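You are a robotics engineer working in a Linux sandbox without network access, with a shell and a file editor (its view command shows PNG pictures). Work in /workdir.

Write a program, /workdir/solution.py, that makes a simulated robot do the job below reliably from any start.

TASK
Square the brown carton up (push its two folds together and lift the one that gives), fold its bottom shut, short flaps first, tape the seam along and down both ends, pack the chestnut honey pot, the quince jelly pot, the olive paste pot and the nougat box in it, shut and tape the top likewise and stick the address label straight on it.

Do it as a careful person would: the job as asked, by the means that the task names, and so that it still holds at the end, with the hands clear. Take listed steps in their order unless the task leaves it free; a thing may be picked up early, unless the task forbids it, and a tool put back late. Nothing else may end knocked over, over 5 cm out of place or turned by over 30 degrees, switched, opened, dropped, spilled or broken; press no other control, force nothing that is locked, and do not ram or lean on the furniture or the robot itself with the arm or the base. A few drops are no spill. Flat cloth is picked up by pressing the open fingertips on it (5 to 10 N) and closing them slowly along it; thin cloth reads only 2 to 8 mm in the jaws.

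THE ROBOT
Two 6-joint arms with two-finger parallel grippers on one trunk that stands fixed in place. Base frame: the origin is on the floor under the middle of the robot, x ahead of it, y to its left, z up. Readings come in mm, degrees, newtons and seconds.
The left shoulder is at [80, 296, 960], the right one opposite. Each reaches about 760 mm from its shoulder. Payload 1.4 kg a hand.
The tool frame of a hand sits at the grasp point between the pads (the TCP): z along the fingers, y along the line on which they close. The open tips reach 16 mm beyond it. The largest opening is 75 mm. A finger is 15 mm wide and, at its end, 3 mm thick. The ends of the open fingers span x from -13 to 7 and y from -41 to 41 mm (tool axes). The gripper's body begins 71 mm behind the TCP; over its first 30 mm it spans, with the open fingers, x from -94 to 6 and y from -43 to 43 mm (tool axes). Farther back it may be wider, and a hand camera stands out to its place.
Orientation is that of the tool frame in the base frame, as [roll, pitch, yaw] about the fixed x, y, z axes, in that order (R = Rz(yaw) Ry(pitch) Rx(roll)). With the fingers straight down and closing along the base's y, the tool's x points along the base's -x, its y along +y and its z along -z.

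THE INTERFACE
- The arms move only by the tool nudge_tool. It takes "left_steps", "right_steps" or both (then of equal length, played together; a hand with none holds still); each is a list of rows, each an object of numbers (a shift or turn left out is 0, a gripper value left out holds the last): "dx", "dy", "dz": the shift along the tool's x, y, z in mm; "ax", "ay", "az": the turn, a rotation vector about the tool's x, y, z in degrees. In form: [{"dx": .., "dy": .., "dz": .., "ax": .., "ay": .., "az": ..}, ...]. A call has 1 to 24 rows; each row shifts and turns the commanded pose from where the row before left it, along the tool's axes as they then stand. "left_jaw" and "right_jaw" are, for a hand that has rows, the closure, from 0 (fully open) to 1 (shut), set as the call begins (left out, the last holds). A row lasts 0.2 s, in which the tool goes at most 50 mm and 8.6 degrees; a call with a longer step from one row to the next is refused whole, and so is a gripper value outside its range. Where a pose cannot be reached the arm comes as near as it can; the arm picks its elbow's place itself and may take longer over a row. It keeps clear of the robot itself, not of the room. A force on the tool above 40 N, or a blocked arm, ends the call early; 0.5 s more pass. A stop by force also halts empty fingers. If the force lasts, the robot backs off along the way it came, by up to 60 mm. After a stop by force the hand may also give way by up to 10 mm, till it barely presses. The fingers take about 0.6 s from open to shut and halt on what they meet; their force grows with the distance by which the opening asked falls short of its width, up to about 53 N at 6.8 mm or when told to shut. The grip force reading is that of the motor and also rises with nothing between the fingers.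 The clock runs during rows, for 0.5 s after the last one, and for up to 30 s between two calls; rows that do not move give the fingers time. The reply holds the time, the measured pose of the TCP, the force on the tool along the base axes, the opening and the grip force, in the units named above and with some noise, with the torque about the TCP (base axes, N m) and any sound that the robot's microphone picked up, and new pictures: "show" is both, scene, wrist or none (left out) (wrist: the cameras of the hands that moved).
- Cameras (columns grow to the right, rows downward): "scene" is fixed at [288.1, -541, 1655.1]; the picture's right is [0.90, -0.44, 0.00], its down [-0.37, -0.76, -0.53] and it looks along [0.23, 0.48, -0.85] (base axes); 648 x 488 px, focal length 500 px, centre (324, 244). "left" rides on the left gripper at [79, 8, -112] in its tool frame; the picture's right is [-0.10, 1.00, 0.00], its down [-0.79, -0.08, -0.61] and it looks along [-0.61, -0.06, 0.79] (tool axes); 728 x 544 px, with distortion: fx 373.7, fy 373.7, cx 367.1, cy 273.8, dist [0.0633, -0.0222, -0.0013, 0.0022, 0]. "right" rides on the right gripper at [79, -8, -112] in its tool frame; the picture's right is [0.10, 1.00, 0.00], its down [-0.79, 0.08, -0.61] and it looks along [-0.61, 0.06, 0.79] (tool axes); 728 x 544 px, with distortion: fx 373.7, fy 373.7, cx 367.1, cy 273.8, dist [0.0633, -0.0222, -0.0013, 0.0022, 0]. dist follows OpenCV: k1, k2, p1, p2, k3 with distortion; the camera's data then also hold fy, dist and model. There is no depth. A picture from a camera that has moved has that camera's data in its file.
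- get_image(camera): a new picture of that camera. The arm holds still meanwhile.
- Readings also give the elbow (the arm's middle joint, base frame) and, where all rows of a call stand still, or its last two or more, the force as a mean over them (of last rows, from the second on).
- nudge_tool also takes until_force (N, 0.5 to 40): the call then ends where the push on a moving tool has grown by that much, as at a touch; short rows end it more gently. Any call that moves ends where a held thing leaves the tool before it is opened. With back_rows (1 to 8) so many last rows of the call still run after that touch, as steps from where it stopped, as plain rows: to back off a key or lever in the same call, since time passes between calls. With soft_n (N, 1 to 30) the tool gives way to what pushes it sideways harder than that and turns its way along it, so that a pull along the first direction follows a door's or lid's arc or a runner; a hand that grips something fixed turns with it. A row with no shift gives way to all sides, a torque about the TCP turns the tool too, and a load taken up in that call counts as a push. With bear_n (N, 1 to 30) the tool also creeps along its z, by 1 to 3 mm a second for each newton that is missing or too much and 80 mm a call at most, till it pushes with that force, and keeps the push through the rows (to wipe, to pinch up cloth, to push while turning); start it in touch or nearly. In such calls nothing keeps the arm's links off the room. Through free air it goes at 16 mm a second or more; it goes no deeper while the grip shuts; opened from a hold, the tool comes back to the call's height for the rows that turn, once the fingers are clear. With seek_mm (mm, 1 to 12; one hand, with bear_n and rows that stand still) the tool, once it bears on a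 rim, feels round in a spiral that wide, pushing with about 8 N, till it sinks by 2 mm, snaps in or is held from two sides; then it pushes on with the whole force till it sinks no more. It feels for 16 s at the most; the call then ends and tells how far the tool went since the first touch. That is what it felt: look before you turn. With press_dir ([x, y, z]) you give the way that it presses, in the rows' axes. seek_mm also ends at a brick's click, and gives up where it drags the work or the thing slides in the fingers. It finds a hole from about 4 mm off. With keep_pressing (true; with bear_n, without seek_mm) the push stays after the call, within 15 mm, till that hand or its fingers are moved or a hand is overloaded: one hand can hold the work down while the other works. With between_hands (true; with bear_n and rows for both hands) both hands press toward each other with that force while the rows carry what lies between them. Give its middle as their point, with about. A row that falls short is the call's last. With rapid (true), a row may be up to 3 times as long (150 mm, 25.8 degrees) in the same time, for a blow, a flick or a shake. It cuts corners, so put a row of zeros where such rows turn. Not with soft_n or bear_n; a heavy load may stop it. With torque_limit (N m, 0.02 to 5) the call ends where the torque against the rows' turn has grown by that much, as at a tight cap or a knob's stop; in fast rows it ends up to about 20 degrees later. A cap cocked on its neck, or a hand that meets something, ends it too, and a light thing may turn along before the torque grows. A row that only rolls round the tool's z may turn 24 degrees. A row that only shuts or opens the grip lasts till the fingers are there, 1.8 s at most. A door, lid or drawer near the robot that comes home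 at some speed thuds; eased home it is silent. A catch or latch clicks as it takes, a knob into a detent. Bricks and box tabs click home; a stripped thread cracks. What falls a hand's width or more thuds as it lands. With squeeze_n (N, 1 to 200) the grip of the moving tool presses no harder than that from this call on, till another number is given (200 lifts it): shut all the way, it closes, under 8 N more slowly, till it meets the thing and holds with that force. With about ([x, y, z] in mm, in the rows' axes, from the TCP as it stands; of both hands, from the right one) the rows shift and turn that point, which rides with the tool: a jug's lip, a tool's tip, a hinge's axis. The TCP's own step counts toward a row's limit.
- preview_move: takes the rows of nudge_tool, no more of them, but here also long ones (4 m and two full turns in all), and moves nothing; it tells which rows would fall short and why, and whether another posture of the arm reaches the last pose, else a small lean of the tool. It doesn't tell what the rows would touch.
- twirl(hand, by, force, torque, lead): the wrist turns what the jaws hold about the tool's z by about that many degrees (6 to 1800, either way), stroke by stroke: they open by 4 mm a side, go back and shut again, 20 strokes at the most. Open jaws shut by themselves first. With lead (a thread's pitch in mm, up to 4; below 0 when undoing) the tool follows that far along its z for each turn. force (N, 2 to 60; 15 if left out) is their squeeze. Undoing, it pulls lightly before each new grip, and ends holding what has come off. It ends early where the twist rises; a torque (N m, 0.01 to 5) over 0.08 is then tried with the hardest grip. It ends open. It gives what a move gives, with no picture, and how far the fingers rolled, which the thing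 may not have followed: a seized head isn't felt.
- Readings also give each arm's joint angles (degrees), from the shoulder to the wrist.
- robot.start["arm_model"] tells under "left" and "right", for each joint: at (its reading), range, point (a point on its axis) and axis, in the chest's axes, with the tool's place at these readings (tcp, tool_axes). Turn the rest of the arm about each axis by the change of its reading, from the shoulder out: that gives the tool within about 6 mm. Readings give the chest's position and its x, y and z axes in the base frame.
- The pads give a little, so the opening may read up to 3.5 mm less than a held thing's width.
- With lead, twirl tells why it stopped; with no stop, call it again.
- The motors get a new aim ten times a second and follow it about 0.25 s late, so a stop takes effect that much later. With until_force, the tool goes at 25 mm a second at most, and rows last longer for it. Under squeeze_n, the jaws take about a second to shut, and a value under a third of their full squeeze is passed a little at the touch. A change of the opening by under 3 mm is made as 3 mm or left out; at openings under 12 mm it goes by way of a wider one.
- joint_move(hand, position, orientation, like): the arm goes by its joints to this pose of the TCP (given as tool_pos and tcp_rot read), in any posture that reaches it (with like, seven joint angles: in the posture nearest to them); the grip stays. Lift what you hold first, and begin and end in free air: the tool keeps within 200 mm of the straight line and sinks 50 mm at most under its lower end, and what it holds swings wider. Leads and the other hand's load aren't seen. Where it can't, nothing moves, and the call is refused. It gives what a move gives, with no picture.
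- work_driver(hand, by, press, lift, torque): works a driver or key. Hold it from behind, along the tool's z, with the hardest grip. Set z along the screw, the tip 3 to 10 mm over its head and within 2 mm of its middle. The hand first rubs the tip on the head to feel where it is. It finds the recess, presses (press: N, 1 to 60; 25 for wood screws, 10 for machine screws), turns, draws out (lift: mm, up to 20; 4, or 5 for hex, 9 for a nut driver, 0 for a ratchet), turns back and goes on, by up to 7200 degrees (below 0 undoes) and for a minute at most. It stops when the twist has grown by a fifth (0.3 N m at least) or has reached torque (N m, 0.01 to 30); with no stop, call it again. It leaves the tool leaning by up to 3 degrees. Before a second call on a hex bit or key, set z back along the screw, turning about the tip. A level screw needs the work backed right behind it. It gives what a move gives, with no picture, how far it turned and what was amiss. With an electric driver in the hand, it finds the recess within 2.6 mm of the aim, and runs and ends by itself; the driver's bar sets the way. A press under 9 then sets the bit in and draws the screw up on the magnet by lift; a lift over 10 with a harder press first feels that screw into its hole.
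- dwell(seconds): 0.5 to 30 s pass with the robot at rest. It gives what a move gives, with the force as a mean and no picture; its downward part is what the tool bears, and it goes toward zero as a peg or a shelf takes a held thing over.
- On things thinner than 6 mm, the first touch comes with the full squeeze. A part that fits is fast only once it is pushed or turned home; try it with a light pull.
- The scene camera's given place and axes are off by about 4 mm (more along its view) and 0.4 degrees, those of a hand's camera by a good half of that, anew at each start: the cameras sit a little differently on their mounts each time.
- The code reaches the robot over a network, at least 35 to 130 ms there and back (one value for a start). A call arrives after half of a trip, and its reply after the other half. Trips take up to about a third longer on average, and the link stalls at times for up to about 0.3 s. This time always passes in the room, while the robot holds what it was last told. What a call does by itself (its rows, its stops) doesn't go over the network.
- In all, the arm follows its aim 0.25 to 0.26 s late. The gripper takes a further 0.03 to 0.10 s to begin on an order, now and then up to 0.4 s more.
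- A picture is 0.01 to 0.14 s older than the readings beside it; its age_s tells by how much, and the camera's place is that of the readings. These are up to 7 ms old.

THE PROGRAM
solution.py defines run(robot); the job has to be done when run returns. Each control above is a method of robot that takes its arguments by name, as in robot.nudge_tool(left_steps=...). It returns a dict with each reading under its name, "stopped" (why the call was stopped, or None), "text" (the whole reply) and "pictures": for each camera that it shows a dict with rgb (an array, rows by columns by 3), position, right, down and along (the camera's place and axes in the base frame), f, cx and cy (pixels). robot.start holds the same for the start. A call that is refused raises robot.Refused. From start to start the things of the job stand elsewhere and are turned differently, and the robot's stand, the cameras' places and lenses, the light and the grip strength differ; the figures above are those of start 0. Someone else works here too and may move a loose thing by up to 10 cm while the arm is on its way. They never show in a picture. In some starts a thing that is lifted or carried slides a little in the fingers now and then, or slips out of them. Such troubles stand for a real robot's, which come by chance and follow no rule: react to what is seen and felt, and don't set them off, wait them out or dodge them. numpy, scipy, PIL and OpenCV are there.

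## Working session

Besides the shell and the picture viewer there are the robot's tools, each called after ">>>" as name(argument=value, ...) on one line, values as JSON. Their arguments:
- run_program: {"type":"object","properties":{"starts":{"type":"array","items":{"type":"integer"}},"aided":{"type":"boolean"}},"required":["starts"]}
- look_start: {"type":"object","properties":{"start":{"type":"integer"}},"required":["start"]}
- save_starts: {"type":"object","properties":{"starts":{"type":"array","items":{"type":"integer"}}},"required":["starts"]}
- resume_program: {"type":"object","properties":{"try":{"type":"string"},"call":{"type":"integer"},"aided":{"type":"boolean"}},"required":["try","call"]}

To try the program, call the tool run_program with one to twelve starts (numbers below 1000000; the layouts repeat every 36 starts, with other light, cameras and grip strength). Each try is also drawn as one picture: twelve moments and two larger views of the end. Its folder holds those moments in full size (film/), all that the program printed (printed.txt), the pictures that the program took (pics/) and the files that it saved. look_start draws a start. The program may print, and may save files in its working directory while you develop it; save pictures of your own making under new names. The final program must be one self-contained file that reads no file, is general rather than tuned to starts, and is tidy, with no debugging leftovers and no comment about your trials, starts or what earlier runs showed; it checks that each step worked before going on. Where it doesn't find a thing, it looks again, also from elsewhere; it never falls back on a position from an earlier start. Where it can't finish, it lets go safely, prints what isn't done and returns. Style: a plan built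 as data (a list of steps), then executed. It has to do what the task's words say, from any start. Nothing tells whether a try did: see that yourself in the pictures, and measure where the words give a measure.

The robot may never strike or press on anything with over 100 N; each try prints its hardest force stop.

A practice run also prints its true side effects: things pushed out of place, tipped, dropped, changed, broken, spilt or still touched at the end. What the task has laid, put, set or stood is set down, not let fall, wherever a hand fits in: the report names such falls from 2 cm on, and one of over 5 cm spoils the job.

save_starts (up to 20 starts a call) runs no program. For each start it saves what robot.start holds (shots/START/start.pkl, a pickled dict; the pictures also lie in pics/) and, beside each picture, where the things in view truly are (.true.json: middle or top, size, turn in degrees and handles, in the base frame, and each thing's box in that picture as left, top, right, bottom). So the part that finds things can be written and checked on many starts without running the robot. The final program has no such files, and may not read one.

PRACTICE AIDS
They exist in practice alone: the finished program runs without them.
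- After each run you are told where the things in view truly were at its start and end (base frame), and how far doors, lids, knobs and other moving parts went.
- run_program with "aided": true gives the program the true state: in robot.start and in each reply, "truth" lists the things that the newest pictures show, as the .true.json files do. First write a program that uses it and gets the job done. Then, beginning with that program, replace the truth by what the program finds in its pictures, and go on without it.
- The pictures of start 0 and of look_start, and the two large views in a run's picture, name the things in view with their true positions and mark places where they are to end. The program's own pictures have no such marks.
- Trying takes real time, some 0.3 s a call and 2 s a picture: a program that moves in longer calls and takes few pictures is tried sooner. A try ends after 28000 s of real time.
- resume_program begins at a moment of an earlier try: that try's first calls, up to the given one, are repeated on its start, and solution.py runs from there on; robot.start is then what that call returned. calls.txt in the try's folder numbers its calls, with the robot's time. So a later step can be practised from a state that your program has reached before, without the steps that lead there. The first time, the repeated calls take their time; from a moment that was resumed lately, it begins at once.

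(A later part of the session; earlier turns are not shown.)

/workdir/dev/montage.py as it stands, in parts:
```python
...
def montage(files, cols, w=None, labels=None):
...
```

View /workdir/v/m0.png

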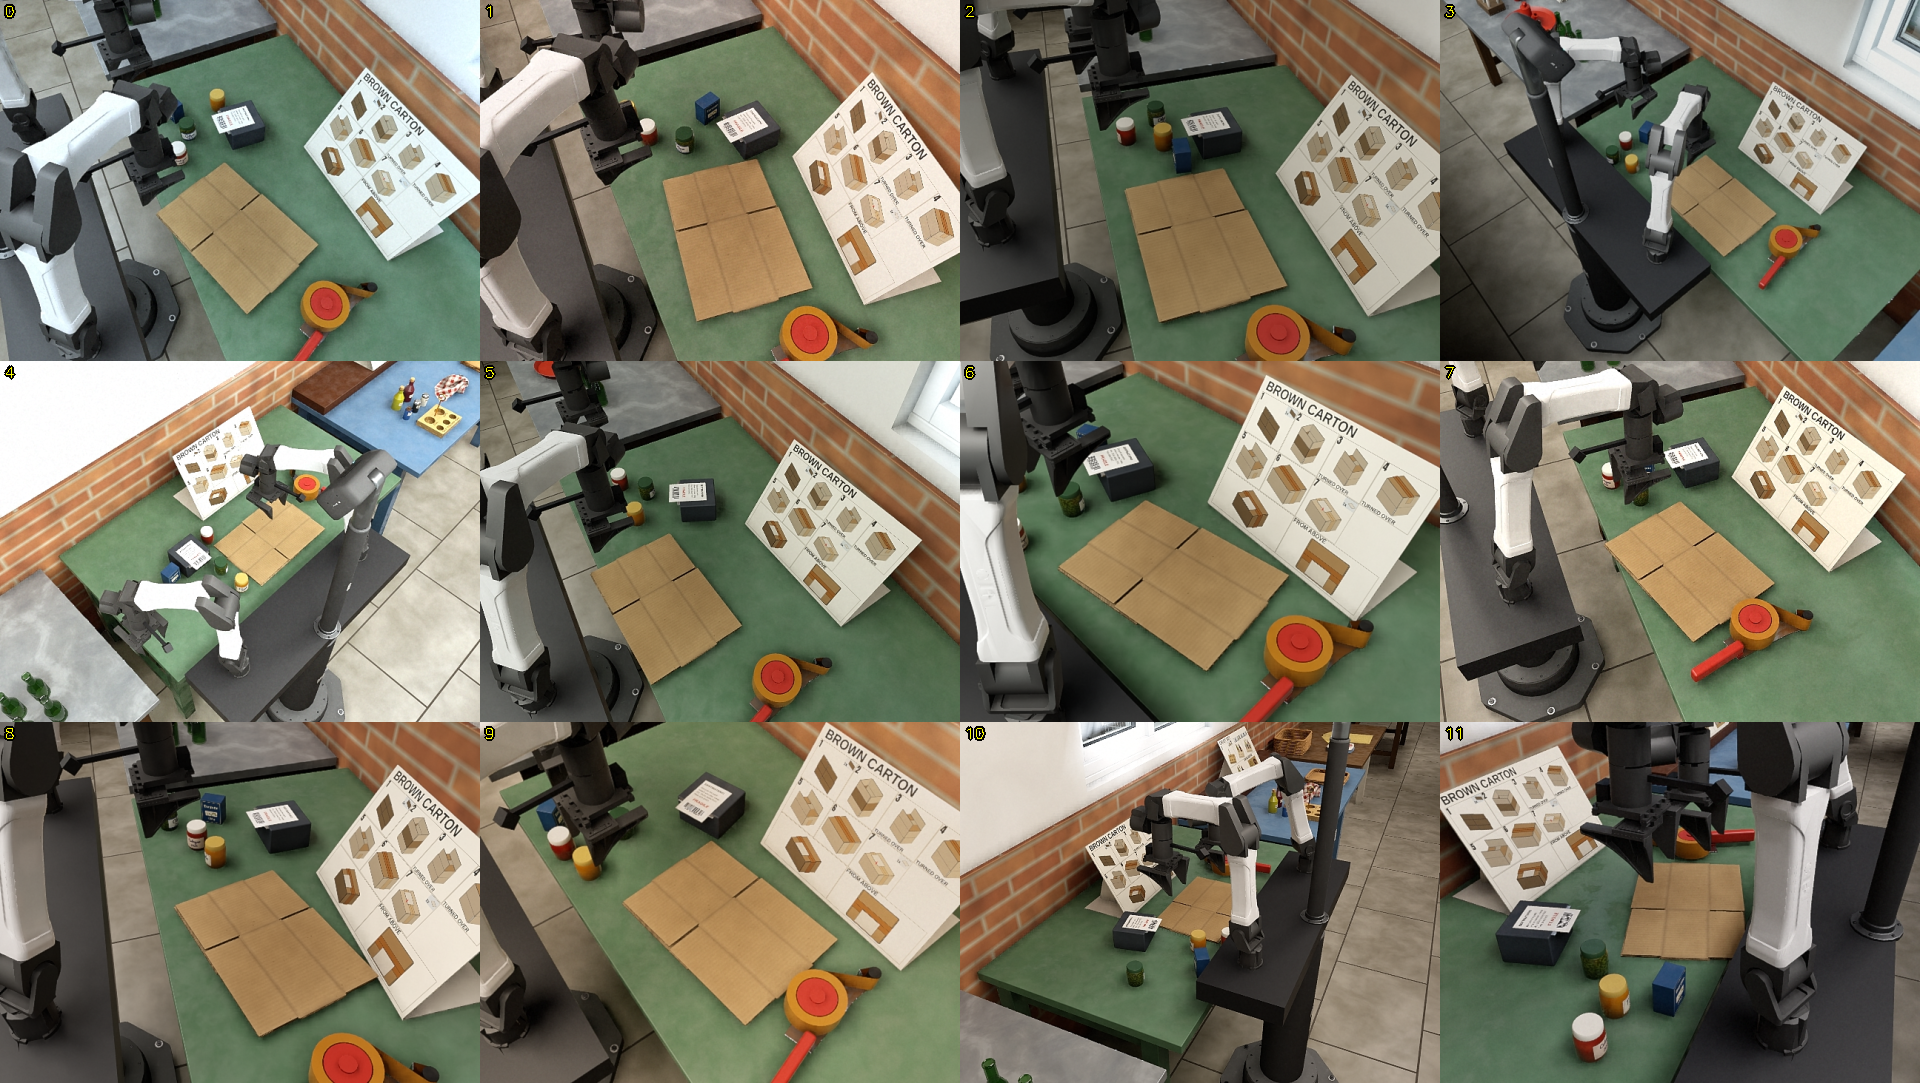

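View /workdir/v/m1.png

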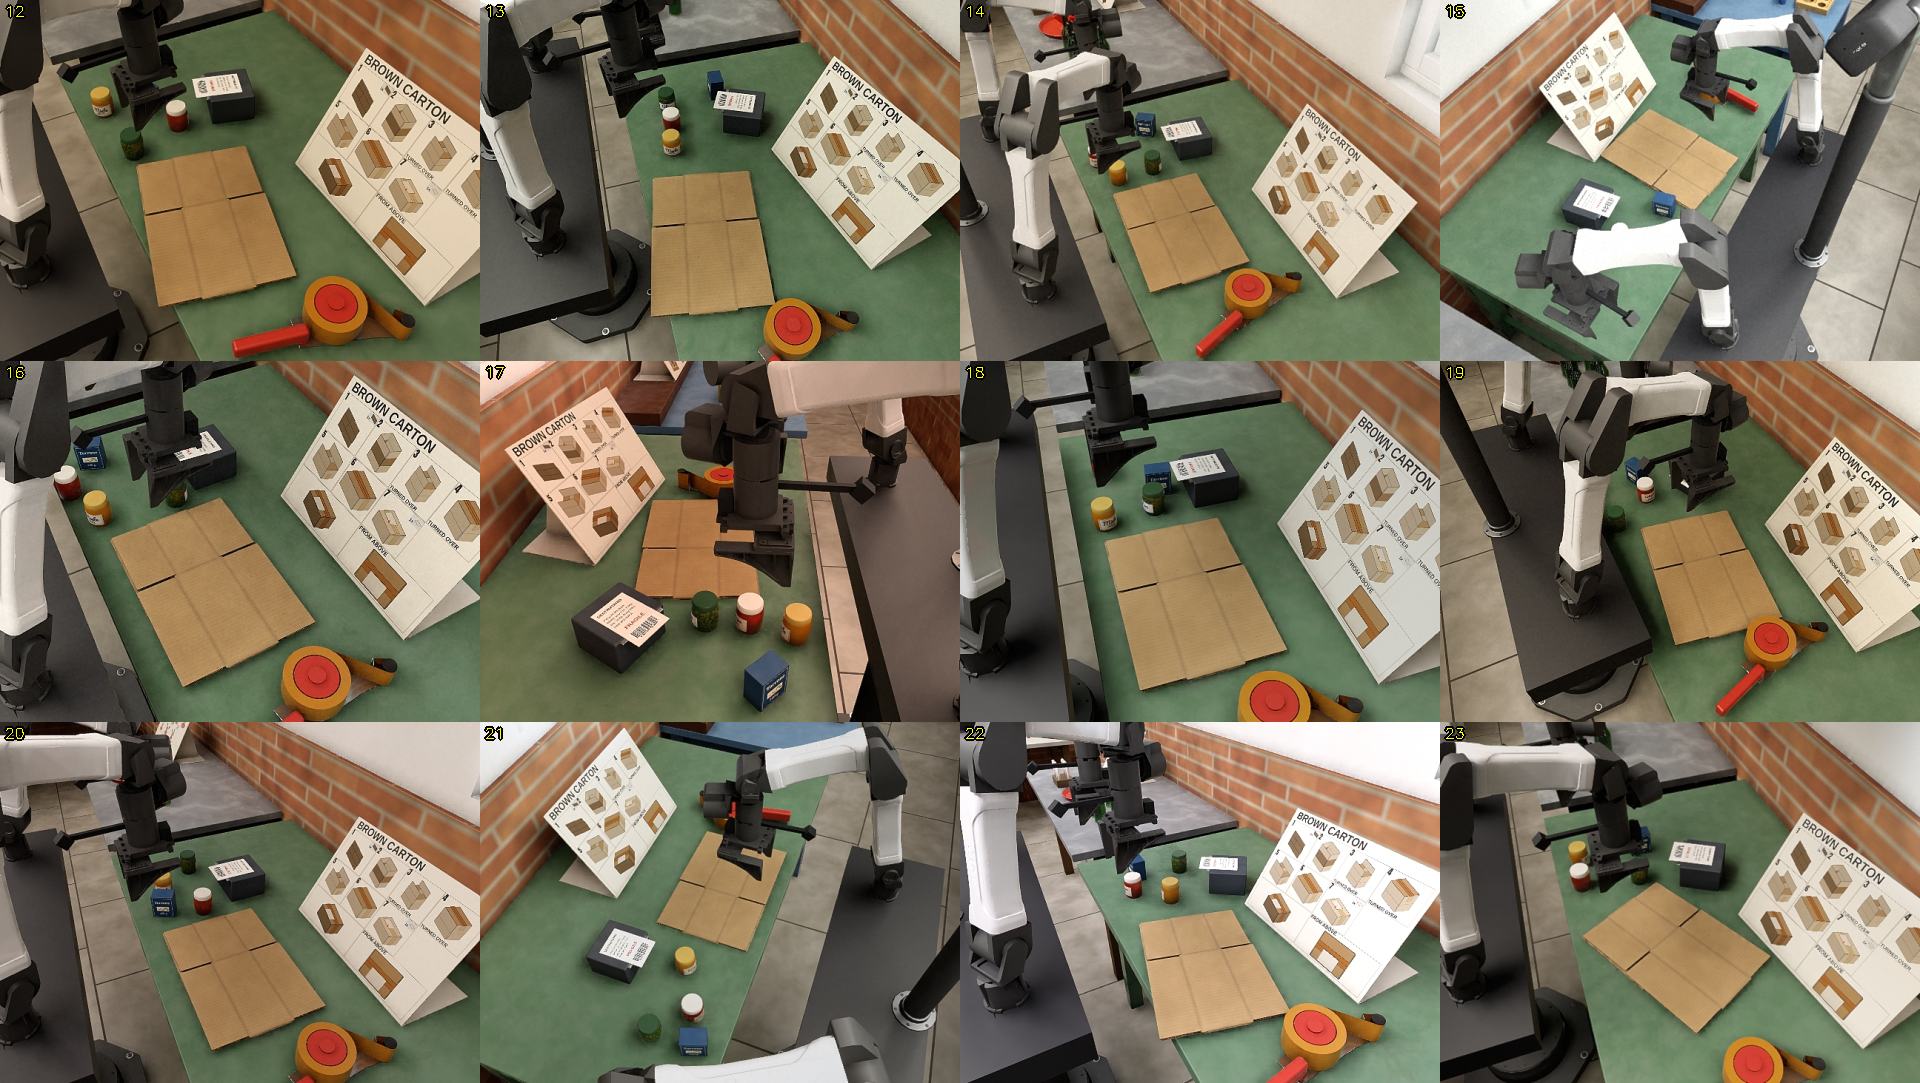

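View /workdir/v/m2.png

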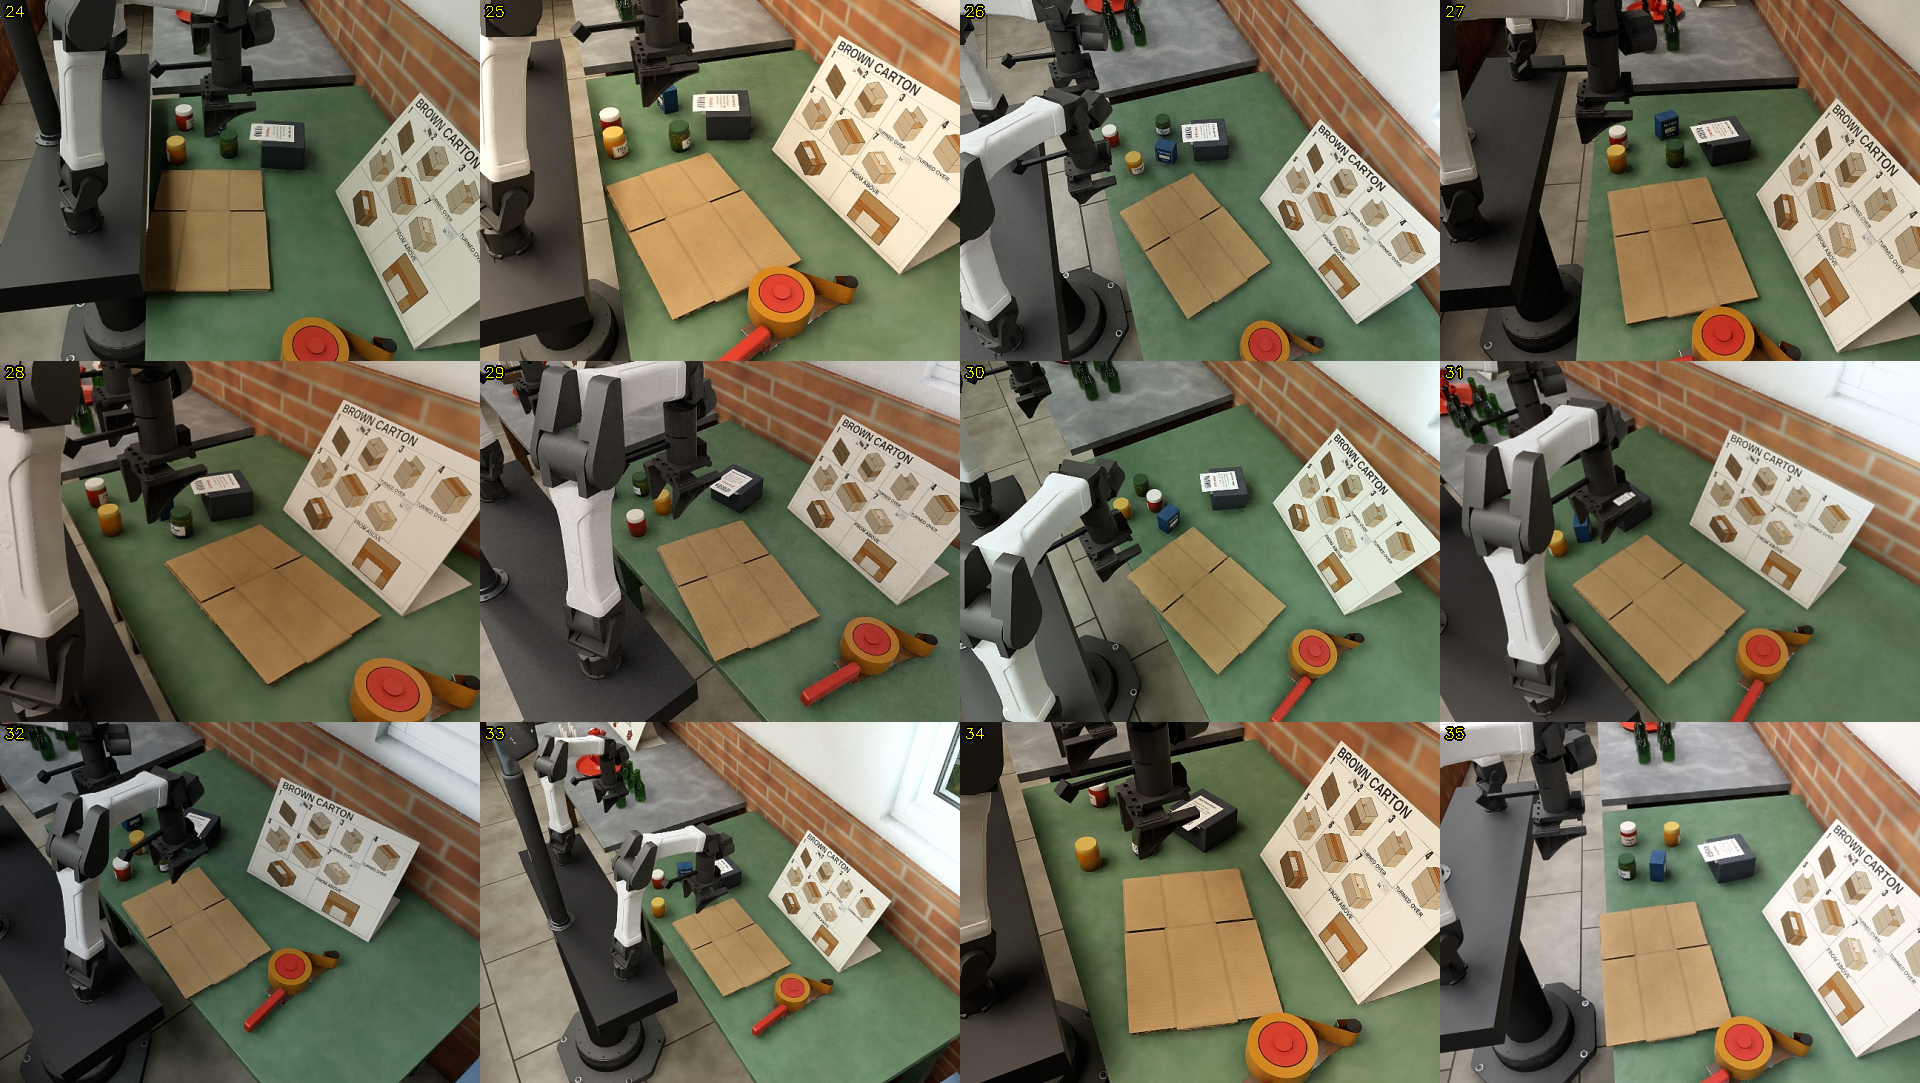

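```bash
cd /workdir; cat > dev/kin.py <<'E'
import numpy as np, pickle
from scipy.spatial.transform import Rotation as Rot
def rpy(r): return Rot.from_euler('xyz', r, degrees=True).as_matrix()
def to_rpy(R): return Rot.from_matrix(R).as_euler('xyz', degrees=True)
def rv(v): return Rot.from_rotvec(np.radians(v)).as_matrix()
IDX=[0,1,3,4,5,6]
class Kin:
    def __init__(s, m, chest=(0,0,960.), axes=np.eye(3)):
        A=np.array(axes).T
        s.at=np.array(m['at'])[IDX]; s.rng=np.array(m['range'])[IDX]
        s.pt=np.array(m['point'])[IDX]@A.T+chest
        ax=np.array(m['axis'])[IDX]@A.T; s.ax=ax/np.linalg.norm(ax,axis=1)[:,None]
        s.p0=A@np.array(m['tcp'])+chest; s.R0=Rot.from_matrix(A@np.array(m['tool_axes']).T).as_matrix()
    def fk(s,q,full=False):
        R=np.eye(3); t=np.zeros(3); P=[];X=[]
        for i in range(6):
            P.append(R@s.pt[i]+t); X.append(R@s.ax[i])
            Ri=rv(s.ax[i]*(q[i]-s.at[i])); ti=s.pt[i]-Ri@s.pt[i]
            t=R@ti+t; R=R@Ri
        p=R@s.p0+t; Rt=R@s.R0
        return (p,Rt,np.array(P),np.array(X)) if full else (p,Rt)
    def ik(s,p,R,q0,n=60):
        q=np.array(q0,float)
        for _ in range(n):
            pp,RR,P,X=s.fk(q,True)
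            e=np.r_[p-pp,200*Rot.from_matrix(R@RR.T).as_rotvec()]
            if np.linalg.norm(e)<0.05: break
            J=np.vstack([np.cross(X,pp-P).T,200*X.T])
            d=np.degrees(np.linalg.solve(J.T@J+100*np.eye(6),J.T@e))
            d*=min(1,20/np.abs(d).max())
            q=np.clip(q+d,s.rng[:,0],s.rng[:,1])
        return q,np.linalg.norm(e)
def load(i=0):
    d=pickle.load(open(f'/workdir/shots/{i}/start.pkl','rb'))
    return {h:Kin(d['arm_model'][h],np.array(d['chest position']),d['chest axes']) for h in ('left','right')},d
if __name__=='__main__':
    np.set_printoptions(precision=1,suppress=True)
    K,d=load()
    for h in K:
        p,R,P,X=K[h].fk([0,0,90,90,90,0],True); print(h,p,R,P,X,sep='\n')
    for i in range(36):
        K,d=load(i); print(i,d['chest position'],d['left_tool_pos'],d['right_tool_pos'],d['pictures']['scene']['position'],d['pictures']['scene']['f'],d['pictures']['left']['f'],d['pictures']['left']['rgb'].shape,d['pictures']['scene']['rgb'].shape)
E
python3 dev/kin.py
```

```text
left
[ 281.1  300.  1043.6]
[[-1.  0.  0.]
 [ 0.  1. -0.]
 [-0. -0. -1.]]
[[  60.1  300.1  919.1]
 [  80.2  300.   960. ]
 [  80.1  300.  1224. ]
 [ 325.1  300.  1284. ]
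 [ 364.6  300.  1210. ]
 [ 325.2  300.  1174.7]]
[[ 0.  0. -1.]
 [ 0.  1.  0.]
 [ 0.  1. -0.]
 [ 0.  1.  0.]
 [ 1. -0.  0.]
 [-0.  0.  1.]]
right
[ 280.9 -300.  1043.7]
[[-1.  0.  0.]
 [ 0.  1. -0.]
 [-0. -0. -1.]]
[[  59.9 -299.9  919.1]
 [  79.9 -299.9  960. ]
 [  79.9 -299.9 1224. ]
 [ 324.9 -300.  1284. ]
 [ 364.4 -300.  1210. ]
 [ 324.9 -300.1 1174.7]]
[[ 0.  0.  1.]
 [ 0.  1.  0.]
 [ 0.  1. -0.]
 [ 0.  1. -0.]
 [-1.  0. -0.]
 [ 0. -0. -1.]]
0 [0.0, 0.1, 960.0] [318.2, 236.3, 1007.8] [268.2, -49.0, 958.9] [ 288.1 -541.  1655.1] 500.2 373.7 (544, 728, 3) (488, 648, 3)
1 [0.1, -0.2, 959.8] [294.3, 159.0, 984.3] [263.7, -69.3, 994.0] [ 272.6 -554.8 1603.5] 542.7 373.7 (544, 728, 3) (488, 648, 3)
2 [0.1, -0.2, 959.9] [267.3, 55.6, 996.2] [288.1, -169.2, 994.5] [ 273.2 -892.9 1475.8] 574.9 373.7 (544, 728, 3) (488, 648, 3)
3 [-0.0, 0.1, 959.9] [296.9, 152.2, 995.1] [312.3, -118.3, 982.9] [-364.5 -905.1 2238.3] 670.4 373.7 (544, 728, 3) (488, 648, 3)
4 [-0.0, -0.1, 959.8] [267.5, 451.2, 955.8] [350.6, -185.0, 958.7] [-353.3  708.6 2330.6] 670.4 373.7 (544, 728, 3) (488, 648, 3)
5 [0.0, 0.1, 960.0] [336.7, 259.1, 1002.2] [270.1, -38.9, 959.0] [ 268.4 -653.9 1629.6] 501.2 373.7 (544, 728, 3) (488, 648, 3)
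6 [0.0, 0.0, 959.9] [312.4, 244.8, 958.4] [264.3, -64.2, 1008.1] [   7.8 -642.2 1476.4] 670.4 373.7 (544, 728, 3) (488, 648, 3)
7 [0.2, 0.1, 960.0] [274.8, 441.0, 957.1] [336.7, -206.8, 984.6] [ 151.2 -992.  1749.1] 670.4 373.7 (544, 728, 3) (488, 648, 3)
8 [0.1, -0.0, 960.0] [268.5, 580.6, 957.0] [271.3, -37.3, 995.7] [ 244.8 -707.9 1410.4] 604.5 373.7 (544, 728, 3) (488, 648, 3)
9 [0.2, -0.1, 959.9] [325.8, 79.9, 958.7] [294.3, -157.3, 990.6] [ 167.3 -702.8 1576.9] 648.2 373.7 (544, 728, 3) (488, 648, 3)
10 [-0.1, 0.0, 960.0] [308.4, 249.7, 1018.9] [269.3, -41.4, 960.1] [-270.8 1333.1 1726. ] 670.4 373.7 (544, 728, 3) (488, 648, 3)
11 [-0.2, -0.0, 960.2] [280.9, 183.0, 1016.9] [271.4, -41.9, 958.6] [  32.1  730.2 1350.3] 629.2 373.7 (544, 728, 3) (488, 648, 3)
12 [0.1, 0.1, 960.0] [266.0, 453.4, 1001.7] [312.3, -119.5, 958.8] [ 154.3 -847.  1553.8] 670.4 373.7 (544, 728, 3) (488, 648, 3)
13 [-0.1, 0.0, 960.1] [306.9, 127.7, 959.3] [250.6, -108.4, 1024.3] [ 282.5 -758.9 1542.5] 520.5 373.7 (544, 728, 3) (488, 648, 3)
14 [-0.1, 0.1, 960.0] [319.4, 236.1, 984.1] [263.9, -73.2, 978.9] [   86.3 -1010.   1729.2] 670.4 373.7 (544, 728, 3) (488, 648, 3)
15 [-0.3, 0.1, 960.0] [282.9, 431.6, 983.7] [347.6, -262.5, 959.4] [ -43.6  706.5 1980.9] 670.4 373.7 (544, 728, 3) (488, 648, 3)
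16 [-0.1, -0.0, 959.9] [325.8, 225.9, 987.8] [322.1, -90.7, 959.0] [ 176.9 -700.  1512.3] 670.4 373.7 (544, 728, 3) (488, 648, 3)
17 [0.1, -0.0, 959.8] [304.5, 137.0, 959.0] [311.7, -123.5, 995.7] [ 352.4  637.9 1347.3] 593.8 373.7 (544, 728, 3) (488, 648, 3)
18 [0.0, 0.0, 960.0] [299.7, 150.6, 1023.2] [267.4, -64.3, 993.7] [ 244.5 -758.9 1460.5] 653.4 373.7 (544, 728, 3) (488, 648, 3)
19 [0.1, -0.3, 960.2] [315.5, 109.4, 960.1] [345.7, -190.8, 959.8] [  59.6 -784.  1586.2] 543.4 373.7 (544, 728, 3) (488, 648, 3)
20 [-0.0, 0.1, 960.0] [352.9, 176.3, 959.0] [298.6, -153.9, 991.1] [ 243.5 -804.5 1432.7] 525.0 373.7 (544, 728, 3) (488, 648, 3)
21 [-0.1, 0.1, 960.2] [276.6, 440.4, 1019.9] [345.1, -191.1, 960.0] [ 188.4  503.  1733.1] 610.1 373.7 (544, 728, 3) (488, 648, 3)
22 [0.0, 0.0, 960.1] [304.2, 143.6, 980.4] [304.5, -137.5, 980.7] [ 138.1 -816.8 1330.2] 498.3 373.7 (544, 728, 3) (488, 648, 3)
23 [-0.0, -0.1, 959.9] [316.6, 107.9, 981.5] [348.3, -186.5, 958.7] [ 290.9 -838.2 1563.2] 584.9 373.7 (544, 728, 3) (488, 648, 3)
24 [0.1, 0.2, 960.0] [301.9, 147.1, 1005.3] [302.9, -139.8, 958.7] [ 259.8 -909.  1445.3] 592.3 373.7 (544, 728, 3) (488, 648, 3)
25 [0.1, 0.1, 960.0] [354.9, 172.6, 958.8] [316.4, -107.6, 983.6] [ 239.9 -834.1 1411.1] 608.6 373.7 (544, 728, 3) (488, 648, 3)
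26 [0.1, -0.0, 960.0] [273.2, 191.5, 1025.8] [270.4, -46.1, 958.4] [ 376.9 -617.3 1669. ] 508.0 373.7 (544, 728, 3) (488, 648, 3)
27 [-0.1, 0.2, 960.0] [271.0, 440.8, 998.6] [291.2, -163.7, 990.2] [ 403.  -863.6 1461.6] 565.5 373.7 (544, 728, 3) (488, 648, 3)
28 [0.1, -0.0, 960.1] [309.1, 248.3, 958.3] [267.3, -61.0, 958.6] [ 101.7 -646.9 1318.3] 574.3 373.7 (544, 728, 3) (488, 648, 3)
29 [-0.1, 0.1, 960.1] [251.3, 472.4, 957.8] [303.1, -143.4, 988.6] [   1.8 -690.3 1473. ] 523.9 373.7 (544, 728, 3) (488, 648, 3)
30 [-0.2, -0.2, 959.9] [283.1, 569.7, 959.3] [271.2, -43.9, 958.5] [ 283.8 -495.7 1643.3] 479.8 373.7 (544, 728, 3) (488, 648, 3)
31 [0.1, -0.1, 959.9] [341.2, 199.3, 979.8] [313.4, -119.9, 981.3] [  52.8 -646.9 1561.3] 523.5 373.7 (544, 728, 3) (488, 648, 3)
32 [0.0, 0.1, 960.1] [314.7, 116.6, 981.6] [349.1, -188.2, 958.5] [ -31.6 -933.3 1832.8] 670.4 373.7 (544, 728, 3) (488, 648, 3)
33 [0.0, 0.0, 960.1] [275.0, 434.9, 956.0] [325.8, -222.7, 958.7] [ -152.6 -1222.4  2057.7] 670.4 373.7 (544, 728, 3) (488, 648, 3)
34 [-0.1, 0.0, 960.1] [312.3, 123.4, 958.8] [357.8, -166.3, 959.0] [ 220.8 -752.2 1447.7] 634.3 373.7 (544, 728, 3) (488, 648, 3)
35 [-0.0, 0.1, 959.9] [258.3, 461.9, 958.3] [259.1, -85.6, 990.2] [ 432.2 -832.1 1530.2] 558.5 373.7 (544, 728, 3) (488, 648, 3)
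```

```bash
cd /workdir; cat > dev/cam.py <<'E'
import numpy as np, json, cv2
def loadcam(f):
    c=json.load(open(f.replace('.png','.json'))); c['rgb']=cv2.imread(f)[:,:,::-1]; return c
def camR(c): return np.array([c['right'],c['down'],c['along']],float).T
def Kmat(c): return np.array([[c['f'],0,c['cx']],[0,c.get('fy',c['f']),c['cy']],[0,0,1.]])
def dist(c): return np.array(c.get('dist',[0]*5),float)
def ray(c,uv):
    uv=np.array(uv,float).reshape(-1,1,2)
    n=cv2.undistortPoints(uv,Kmat(c),dist(c)).reshape(-1,2)
    d=np.c_[n,np.ones(len(n))]@camR(c).T
    return d/np.linalg.norm(d,axis=1)[:,None]
def onz(c,uv,z):
    d=ray(c,uv); o=np.array(c['position'])
    return o+d*((z-o[2])/d[:,2])[:,None]
def proj(c,P):
    P=(np.array(P,float).reshape(-1,3)-c['position'])@camR(c)
    x=P[:,0]/P[:,2];y=P[:,1]/P[:,2];k1,k2,p1,p2,k3=dist(c);r=x*x+y*y
    g=1+k1*r+k2*r*r+k3*r**3
    return np.c_[c['f']*(x*g+2*p1*x*y+p2*(r+2*x*x))+c['cx'],c.get('fy',c['f'])*(y*g+p1*(r+2*y*y)+2*p2*x*y)+c['cy']]
def tri(cs,uvs):
    A=np.zeros((3,3));b=np.zeros(3)
    for c,uv in zip(cs,uvs):
        d=ray(c,uv)[0];M=np.eye(3)-np.outer(d,d);A+=M;b+=M@c['position']
    return np.linalg.solve(A,b)
def topview(c,z,x0,x1,y0,y1,res=1.0):
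    xs=np.arange(x1,x0,-res);ys=np.arange(y1,y0,-res)
    X,Y=np.meshgrid(xs,ys,indexing='ij')
    uv=proj(c,np.c_[X.ravel(),Y.ravel(),np.full(X.size,z)]).reshape(*X.shape,2).astype(np.float32)
    return cv2.remap(np.ascontiguousarray(c['rgb']),uv[...,0],uv[...,1],cv2.INTER_CUBIC)
E
cat > dev/t1.py <<'E'
import sys; sys.path.insert(0,'/workdir/dev')
from cam import *; from montage import montage
np.set_printoptions(precision=0,suppress=True)
c=loadcam('shots/0/pics/000_scene.png')
print(onz(c,[(412,200),(527,352),(598,312),(186,108),(385,48),(306,486)],720))
print(onz(c,[(438,410),(500,388),(405,485)],770))
ims=[]
for i in range(36):
    c=loadcam(f'shots/{i}/pics/000_scene.png')
    ims.append(topview(c,725,100,1000,-750,500,2.6)[:,:,::-1].copy())
for k in range(2): cv2.imwrite(f'v/m{k}.png',montage(ims[18*k:18*k+18],5,400,[str(i) for i in range(18*k,18*k+18)]))
E
python3 dev/t1.py
```

```text
[[ 786.    6.  720.]
 [ 793. -409.  720.]
 [ 976. -405.  720.]
 [ 406.  534.  720.]
 [1008.  518.  720.]
 [ 307. -434.  720.]]
[[ 561. -432.  770.]
 [ 681. -448.  770.]
 [ 449. -508.  770.]]
```

View /workdir/v/m0.png

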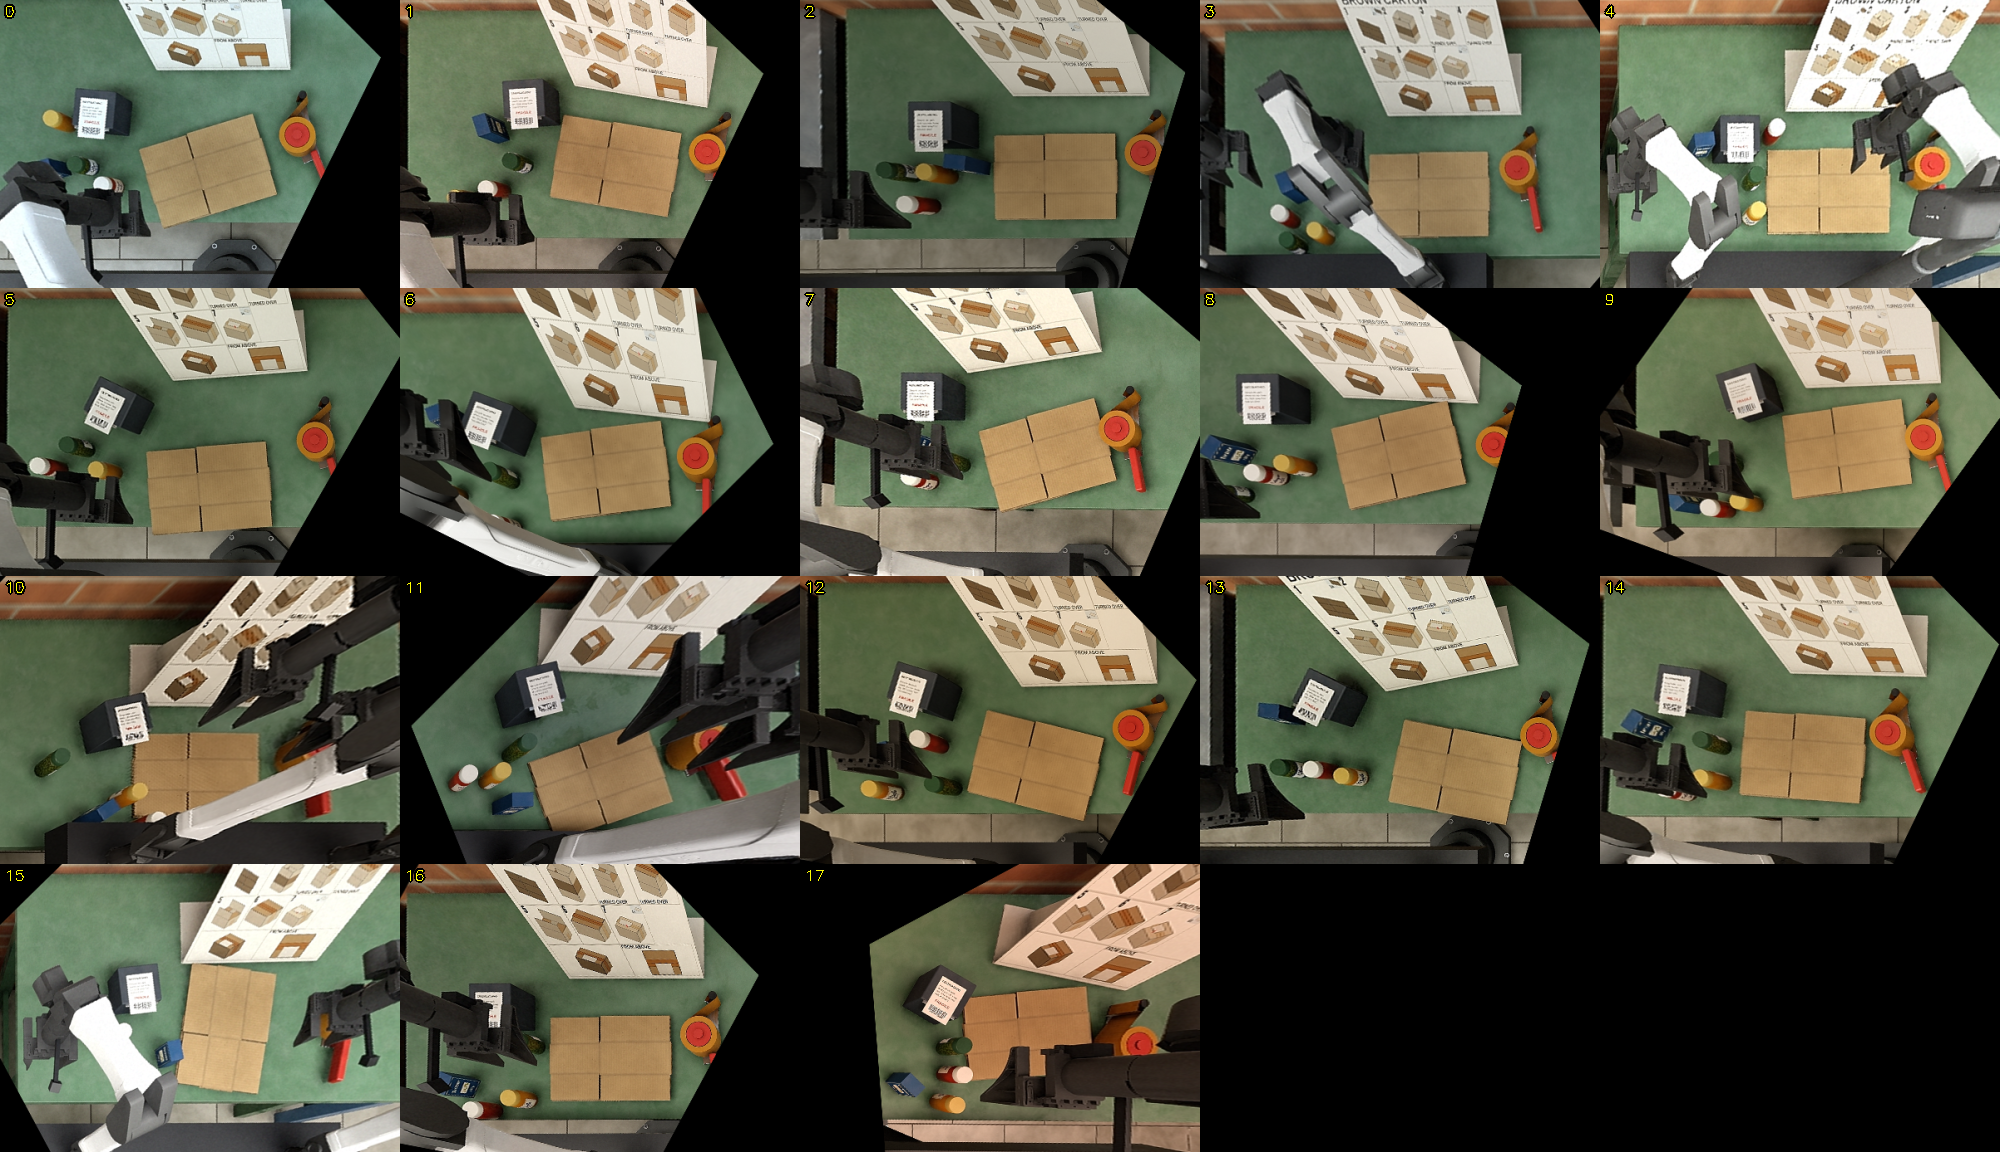

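```bash
cd /workdir; cat > dev/x1.py <<'E'
import numpy as np, os, sys, time
from scipy.spatial.transform import Rotation as Rot
def rpy(r): return Rot.from_euler('xyz', r, degrees=True).as_matrix()
def to_rpy(R): return Rot.from_matrix(R).as_euler('xyz', degrees=True)
def rv(v): return Rot.from_rotvec(np.radians(v)).as_matrix()
DOWN=np.diag([-1.,1,-1])
def run(robot):
    print(os.getcwd(), __file__ if '__file__' in globals() else None, os.path.exists('/workdir/dev/kin.py'))
    print([a for a in dir(robot) if not a.startswith('_')])
    def jm(h,p,R):
        try:
            r=robot.joint_move(hand=h,position=[float(v) for v in p],orientation=[float(v) for v in to_rpy(R)])
            print('jm',h,p,np.round(to_rpy(R)),'->',r[h+'_tool_pos'],r[h+'_tcp_rot'],r[h+'_joint angles'],r['t'],r['stopped'])
        except robot.Refused as e: print('refused',p,e)
    r=robot.nudge_tool(right_steps=[{}]*3); print(r['text'])
    for d in ({'dy':-50},{'dy':-50},{'dy':50},{'dy':50},{'dx':-20},{'dx':20},{'dz':-20},{'dz':20},{'dz':-2},{'dz':-2},{'dz':-2},{'dz':-2},{'dz':-2},{}):
        r=robot.nudge_tool(right_steps=[d]); print(d,r['t'],r['right_tool_pos'],r['right_tcp_rot'],r['right_wrist_force'])
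    print(r['text'])
    r=robot.preview_move(right_steps=[{'dx':-600}]); print(r['text'])
    # card
    jm('right',[600,-200,950],rv([0,-25,0])@DOWN@rv([0,0,0])); r=robot.get_image(camera='right'); print(r['text'])
    jm('right',[660,-100,950],rv([0,-25,0])@DOWN); robot.get_image(camera='right')
    jm('right',[660,-280,950],rv([0,-25,0])@DOWN); robot.get_image(camera='right')
    jm('right',[620,-200,850],rv([0,-25,0])@DOWN); robot.get_image(camera='right')
    # gun
    jm('right',[500,-430,900],rv([0,15,0])@DOWN); robot.get_image(camera='right')
    jm('right',[600,-400,860],rv([0,15,0])@DOWN); robot.get_image(camera='right')
    jm('right',[650,-420,860],rv([0,0,0])@DOWN); robot.get_image(camera='right')
    jm('right',[600,-380,820],rv([0,0,-90])@DOWN); robot.get_image(camera='right')
    jm('right',[480,-380,820],rv([0,0,-90])@DOWN); robot.get_image(camera='right')
    jm('right',[480,-480,900],DOWN)
    jm('right',[620,-530,820],rv([0,0,90])@DOWN); robot.get_image(camera='right')
    jm('right',[480,-560,820],rv([0,0,90])@DOWN); robot.get_image(camera='right')
    jm('right',[400,-480,920],DOWN)
    jm('right',[420,-360,770],rv([0,0,90])@DOWN); robot.get_image(camera='right')
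    jm('right',[400,-300,950],DOWN)
    # feeder
    jm('left',[560,160,860],DOWN); robot.get_image(camera='left')
    jm('left',[600,240,860],rv([0,0,-90])@DOWN); robot.get_image(camera='left')
    jm('left',[420,60,860],rv([0,0,-90])@DOWN); robot.get_image(camera='left')
    robot.get_image(camera='scene')
E
cp dev/x1.py solution.py
```

```text
(no output)
```

>>> run_program(starts=[0], aided=true)

```text
start 0: the program ran to its end; ended at 25 s after 50 calls; force stops 0; side effects: none; picture: runs/003_start0/film.png
truly, at the start (base frame, mm): brown carton middle [441.0, -71.0, 722.0], turned -73.0 degrees; chestnut honey pot middle [611.0, 291.0, 753.0], turned 149.0 degrees; brown carton inside top [398.0, -84.0, 803.0], turned -73.0 degrees; quince jelly pot middle [414.0, 142.0, 753.0], turned -2.0 degrees; olive paste pot middle [475.0, 221.0, 753.0], turned -7.0 degrees; nougat box middle [464.0, 318.0, 755.0], turned 105.0 degrees; address label middle [606.0, 160.0, 795.0], turned -95.0 degrees; brown carton left bottom flap middle [348.0, -68.0, 728.0], turned to 0.0 degrees (shut 90.0, open 0.0); brown carton front bottom flap middle [353.0, -98.0, 722.0], turned to 0.0 degrees (shut 90.0, open 0.0); brown carton left wall middle [432.0, -42.0, 728.0], turned to 2.0 degrees (shut 90.0, open 0.0); brown carton back bottom flap middle [400.0, -251.0, 731.0], turned to 0.0 degrees (shut 90.0, open 0.0); brown carton left top flap middle [515.0, -17.0, 728.0], turned to 0.0 degrees (shut 90.0, open 0.0); brown carton front top flap middle [528.0, -45.0, 722.0], turned to 0.0 degrees (shut 90.0, open 0.0); brown carton back wall middle [487.0, -224.0, 731.0], turned to 178.0 degrees (shut 90.0, open 0.0); brown carton back top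 flap middle [575.0, -197.0, 731.0], turned to 0.0 degrees (shut 90.0, open 0.0); label feeder middle [632.0, 158.0, 757.0], turned -95.0 degrees
truly, at the end (base frame, mm): brown carton middle [441.0, -71.0, 722.0], turned -73.0 degrees; chestnut honey pot middle [611.0, 291.0, 753.0], turned 149.0 degrees; brown carton inside top [398.0, -84.0, 803.0], turned -73.0 degrees; quince jelly pot middle [414.0, 142.0, 753.0], turned -2.0 degrees; address label middle [606.0, 160.0, 795.0], turned -95.0 degrees; brown carton left wall middle [432.0, -42.0, 728.0], turned to 2.0 degrees (shut 90.0, open 0.0); brown carton left top flap middle [515.0, -17.0, 728.0], turned to 0.0 degrees (shut 90.0, open 0.0); brown carton left bottom flap middle [348.0, -68.0, 728.0], turned to 0.0 degrees (shut 90.0, open 0.0); brown carton front top flap middle [528.0, -45.0, 722.0], turned to 0.0 degrees (shut 90.0, open 0.0); brown carton front bottom flap middle [353.0, -98.0, 722.0], turned to 0.0 degrees (shut 90.0, open 0.0); brown carton back bottom flap middle [400.0, -251.0, 731.0], turned to 0.0 degrees (shut 90.0, open 0.0); brown carton back wall middle [487.0, -224.0, 731.0], turned to 178.0 degrees (shut 90.0, open 0.0); label feeder middle [632.0, 158.0, 757.0], turned -95.0 degrees; red tape gun middle [535.0, -455.0, 749.0], turned 22.0 degrees; brown carton back top flap middle [575.0, -197.0, 731.0], turned to 0.0 degrees (shut 90.0, open 0.0)
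truly, parts that move: brown carton left bottom flap turns from 90 (shut) to 0 (open) degrees: 0 at the start, 0 to 0 on the way, 0 at the end; brown carton front bottom flap turns from 90 (shut) to 0 (open) degrees: 0 at the start, 0 to 0 on the way, 0 at the end; brown carton left wall turns from 90 (shut) to 0 (open) degrees: 2 at the start, 2 to 2 on the way, 2 at the end; brown carton back bottom flap turns from 90 (shut) to 0 (open) degrees: 0 at the start, 0 to 0 on the way, 0 at the end; brown carton left top flap turns from 90 (shut) to 0 (open) degrees: 0 at the start, 0 to 0 on the way, 0 at the end; brown carton front top flap turns from 90 (shut) to 0 (open) degrees: 0 at the start, 0 to 0 on the way, 0 at the end; brown carton back wall turns from 90 (shut) to 0 (open) degrees: 178 at the start, 178 to 178 on the way, 178 at the end; brown carton back top flap turns from 90 (shut) to 0 (open) degrees: 0 at the start, 0 to 0 on the way, 0 at the end
7.8, 0.0, 89.8, 81.9, 90.1, 11.5]
left_elbow: [115.1, 288.1, 1222.1]
right_tool_pos: [268.6, -48.6, 968.6]
right_tcp_rot: [179.0, 0.2, -179.2]
right_wrist_force: [-1.8, -3.1, -1.8]
right_mean force: [-2.61, -2.51, -1.6]
right_ft_torque: [0.04, 0.03, 0.02]
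right_width: 75.0
right_gripper_force: 0.1
right_joint angles: [44.7, 17.9, 0.0, 86.4, 74.9, 89.5, 43.9]
right_elbow: [132.2, -228.9, 1210.9]
right joints allow a turn about the tool's z of: [70.0, -170.0]
chest position: [0.0, 0.1, 960.0]
chest axes: [[1.0, 0.0, 0.0], [0.0, 1.0, 0.0], [0.0, 0.0, 1.0]]
right hand would fall short: row 1 (row 1: joint 4 at its end (1 is at the shoulder); short by 480.0 mm and 0.0 degrees; no clear posture reaches the last pose from here)
refused [600, -200, 950] it found no way there; nothing moved
taken
refused [660, -100, 950] it found no way there; nothing moved
refused [660, -280, 950] it found no way there; nothing moved
jm right [620, -200, 850] [180.  25. 180.] -> [614.7, -199.2, 849.2] [179.2, 23.8, 178.4] [10.7, 63.0, 0.0, 39.0, 54.4, 94.2, 11.2] 14.4 None
refused [500, -430, 900] it found no way there; nothing moved
refused [600, -400, 860] it found no way there; nothing moved
refused [650, -420, 860] it found no way there; nothing moved
refused [600, -380, 820] it found no way there; nothing moved
jm right [480, -380, 820] [-180.    0.   90.] -> [476.6, -381.7, 817.7] [-179.2, 0.8, 93.0] [-16.3, 44.2, 0.0, 80.6, 55.7, 91.0, 70.7] 16.4 None
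jm right [480, -480, 900] [180.   0. 180.] -> [494.7, -483.2, 899.3] [-178.6, 3.8, 176.9] [-21.1, 60.2, 0.0, 31.9, 83.8, 90.2, -18.0] 17.8 None
refused [620, -530, 820] it found no way there; nothing moved
jm right [480, -560, 820] [180.   0. -90.] -> [472.8, -558.4, 817.7] [178.4, 0.2, -93.2] [-27.2, 52.6, 0.0, 65.5, 63.5, 90.4, -114.0] 19.4 None
jm right [400, -480, 920] [180.   0. 180.] -> [401.3, -484.6, 918.3] [-179.6, 0.1, -176.7] [-25.2, 35.4, 0.0, 72.1, 72.2, 90.3, -28.5] 20.8 None
jm right [420, -360, 770] [180.   0. -90.] -> [407.5, -360.3, 769.3] [177.4, 0.1, -93.4] [-2.7, 35.1, 0.0, 110.0, 37.5, 89.9, -89.3] 22.0 None
jm right [400, -300, 950] [180.   0. 180.] -> [406.8, -302.3, 946.8] [179.9, 1.2, -176.9] [0.0, 25.4, 0.0, 80.7, 72.7, 89.8, -3.2] 23.4 None
refused [560, 160, 860] it found no way there; nothing moved
refused [600, 240, 860] it found no way there; nothing moved
jm left [420, 60, 860] [-180.    0.   90.] -> [414.9, 62.0, 861.6] [-179.6, -0.3, 93.1] [38.3, 45.6, 0.0, 67.9, 66.9, 89.9, -48.6] 25.0 None
```

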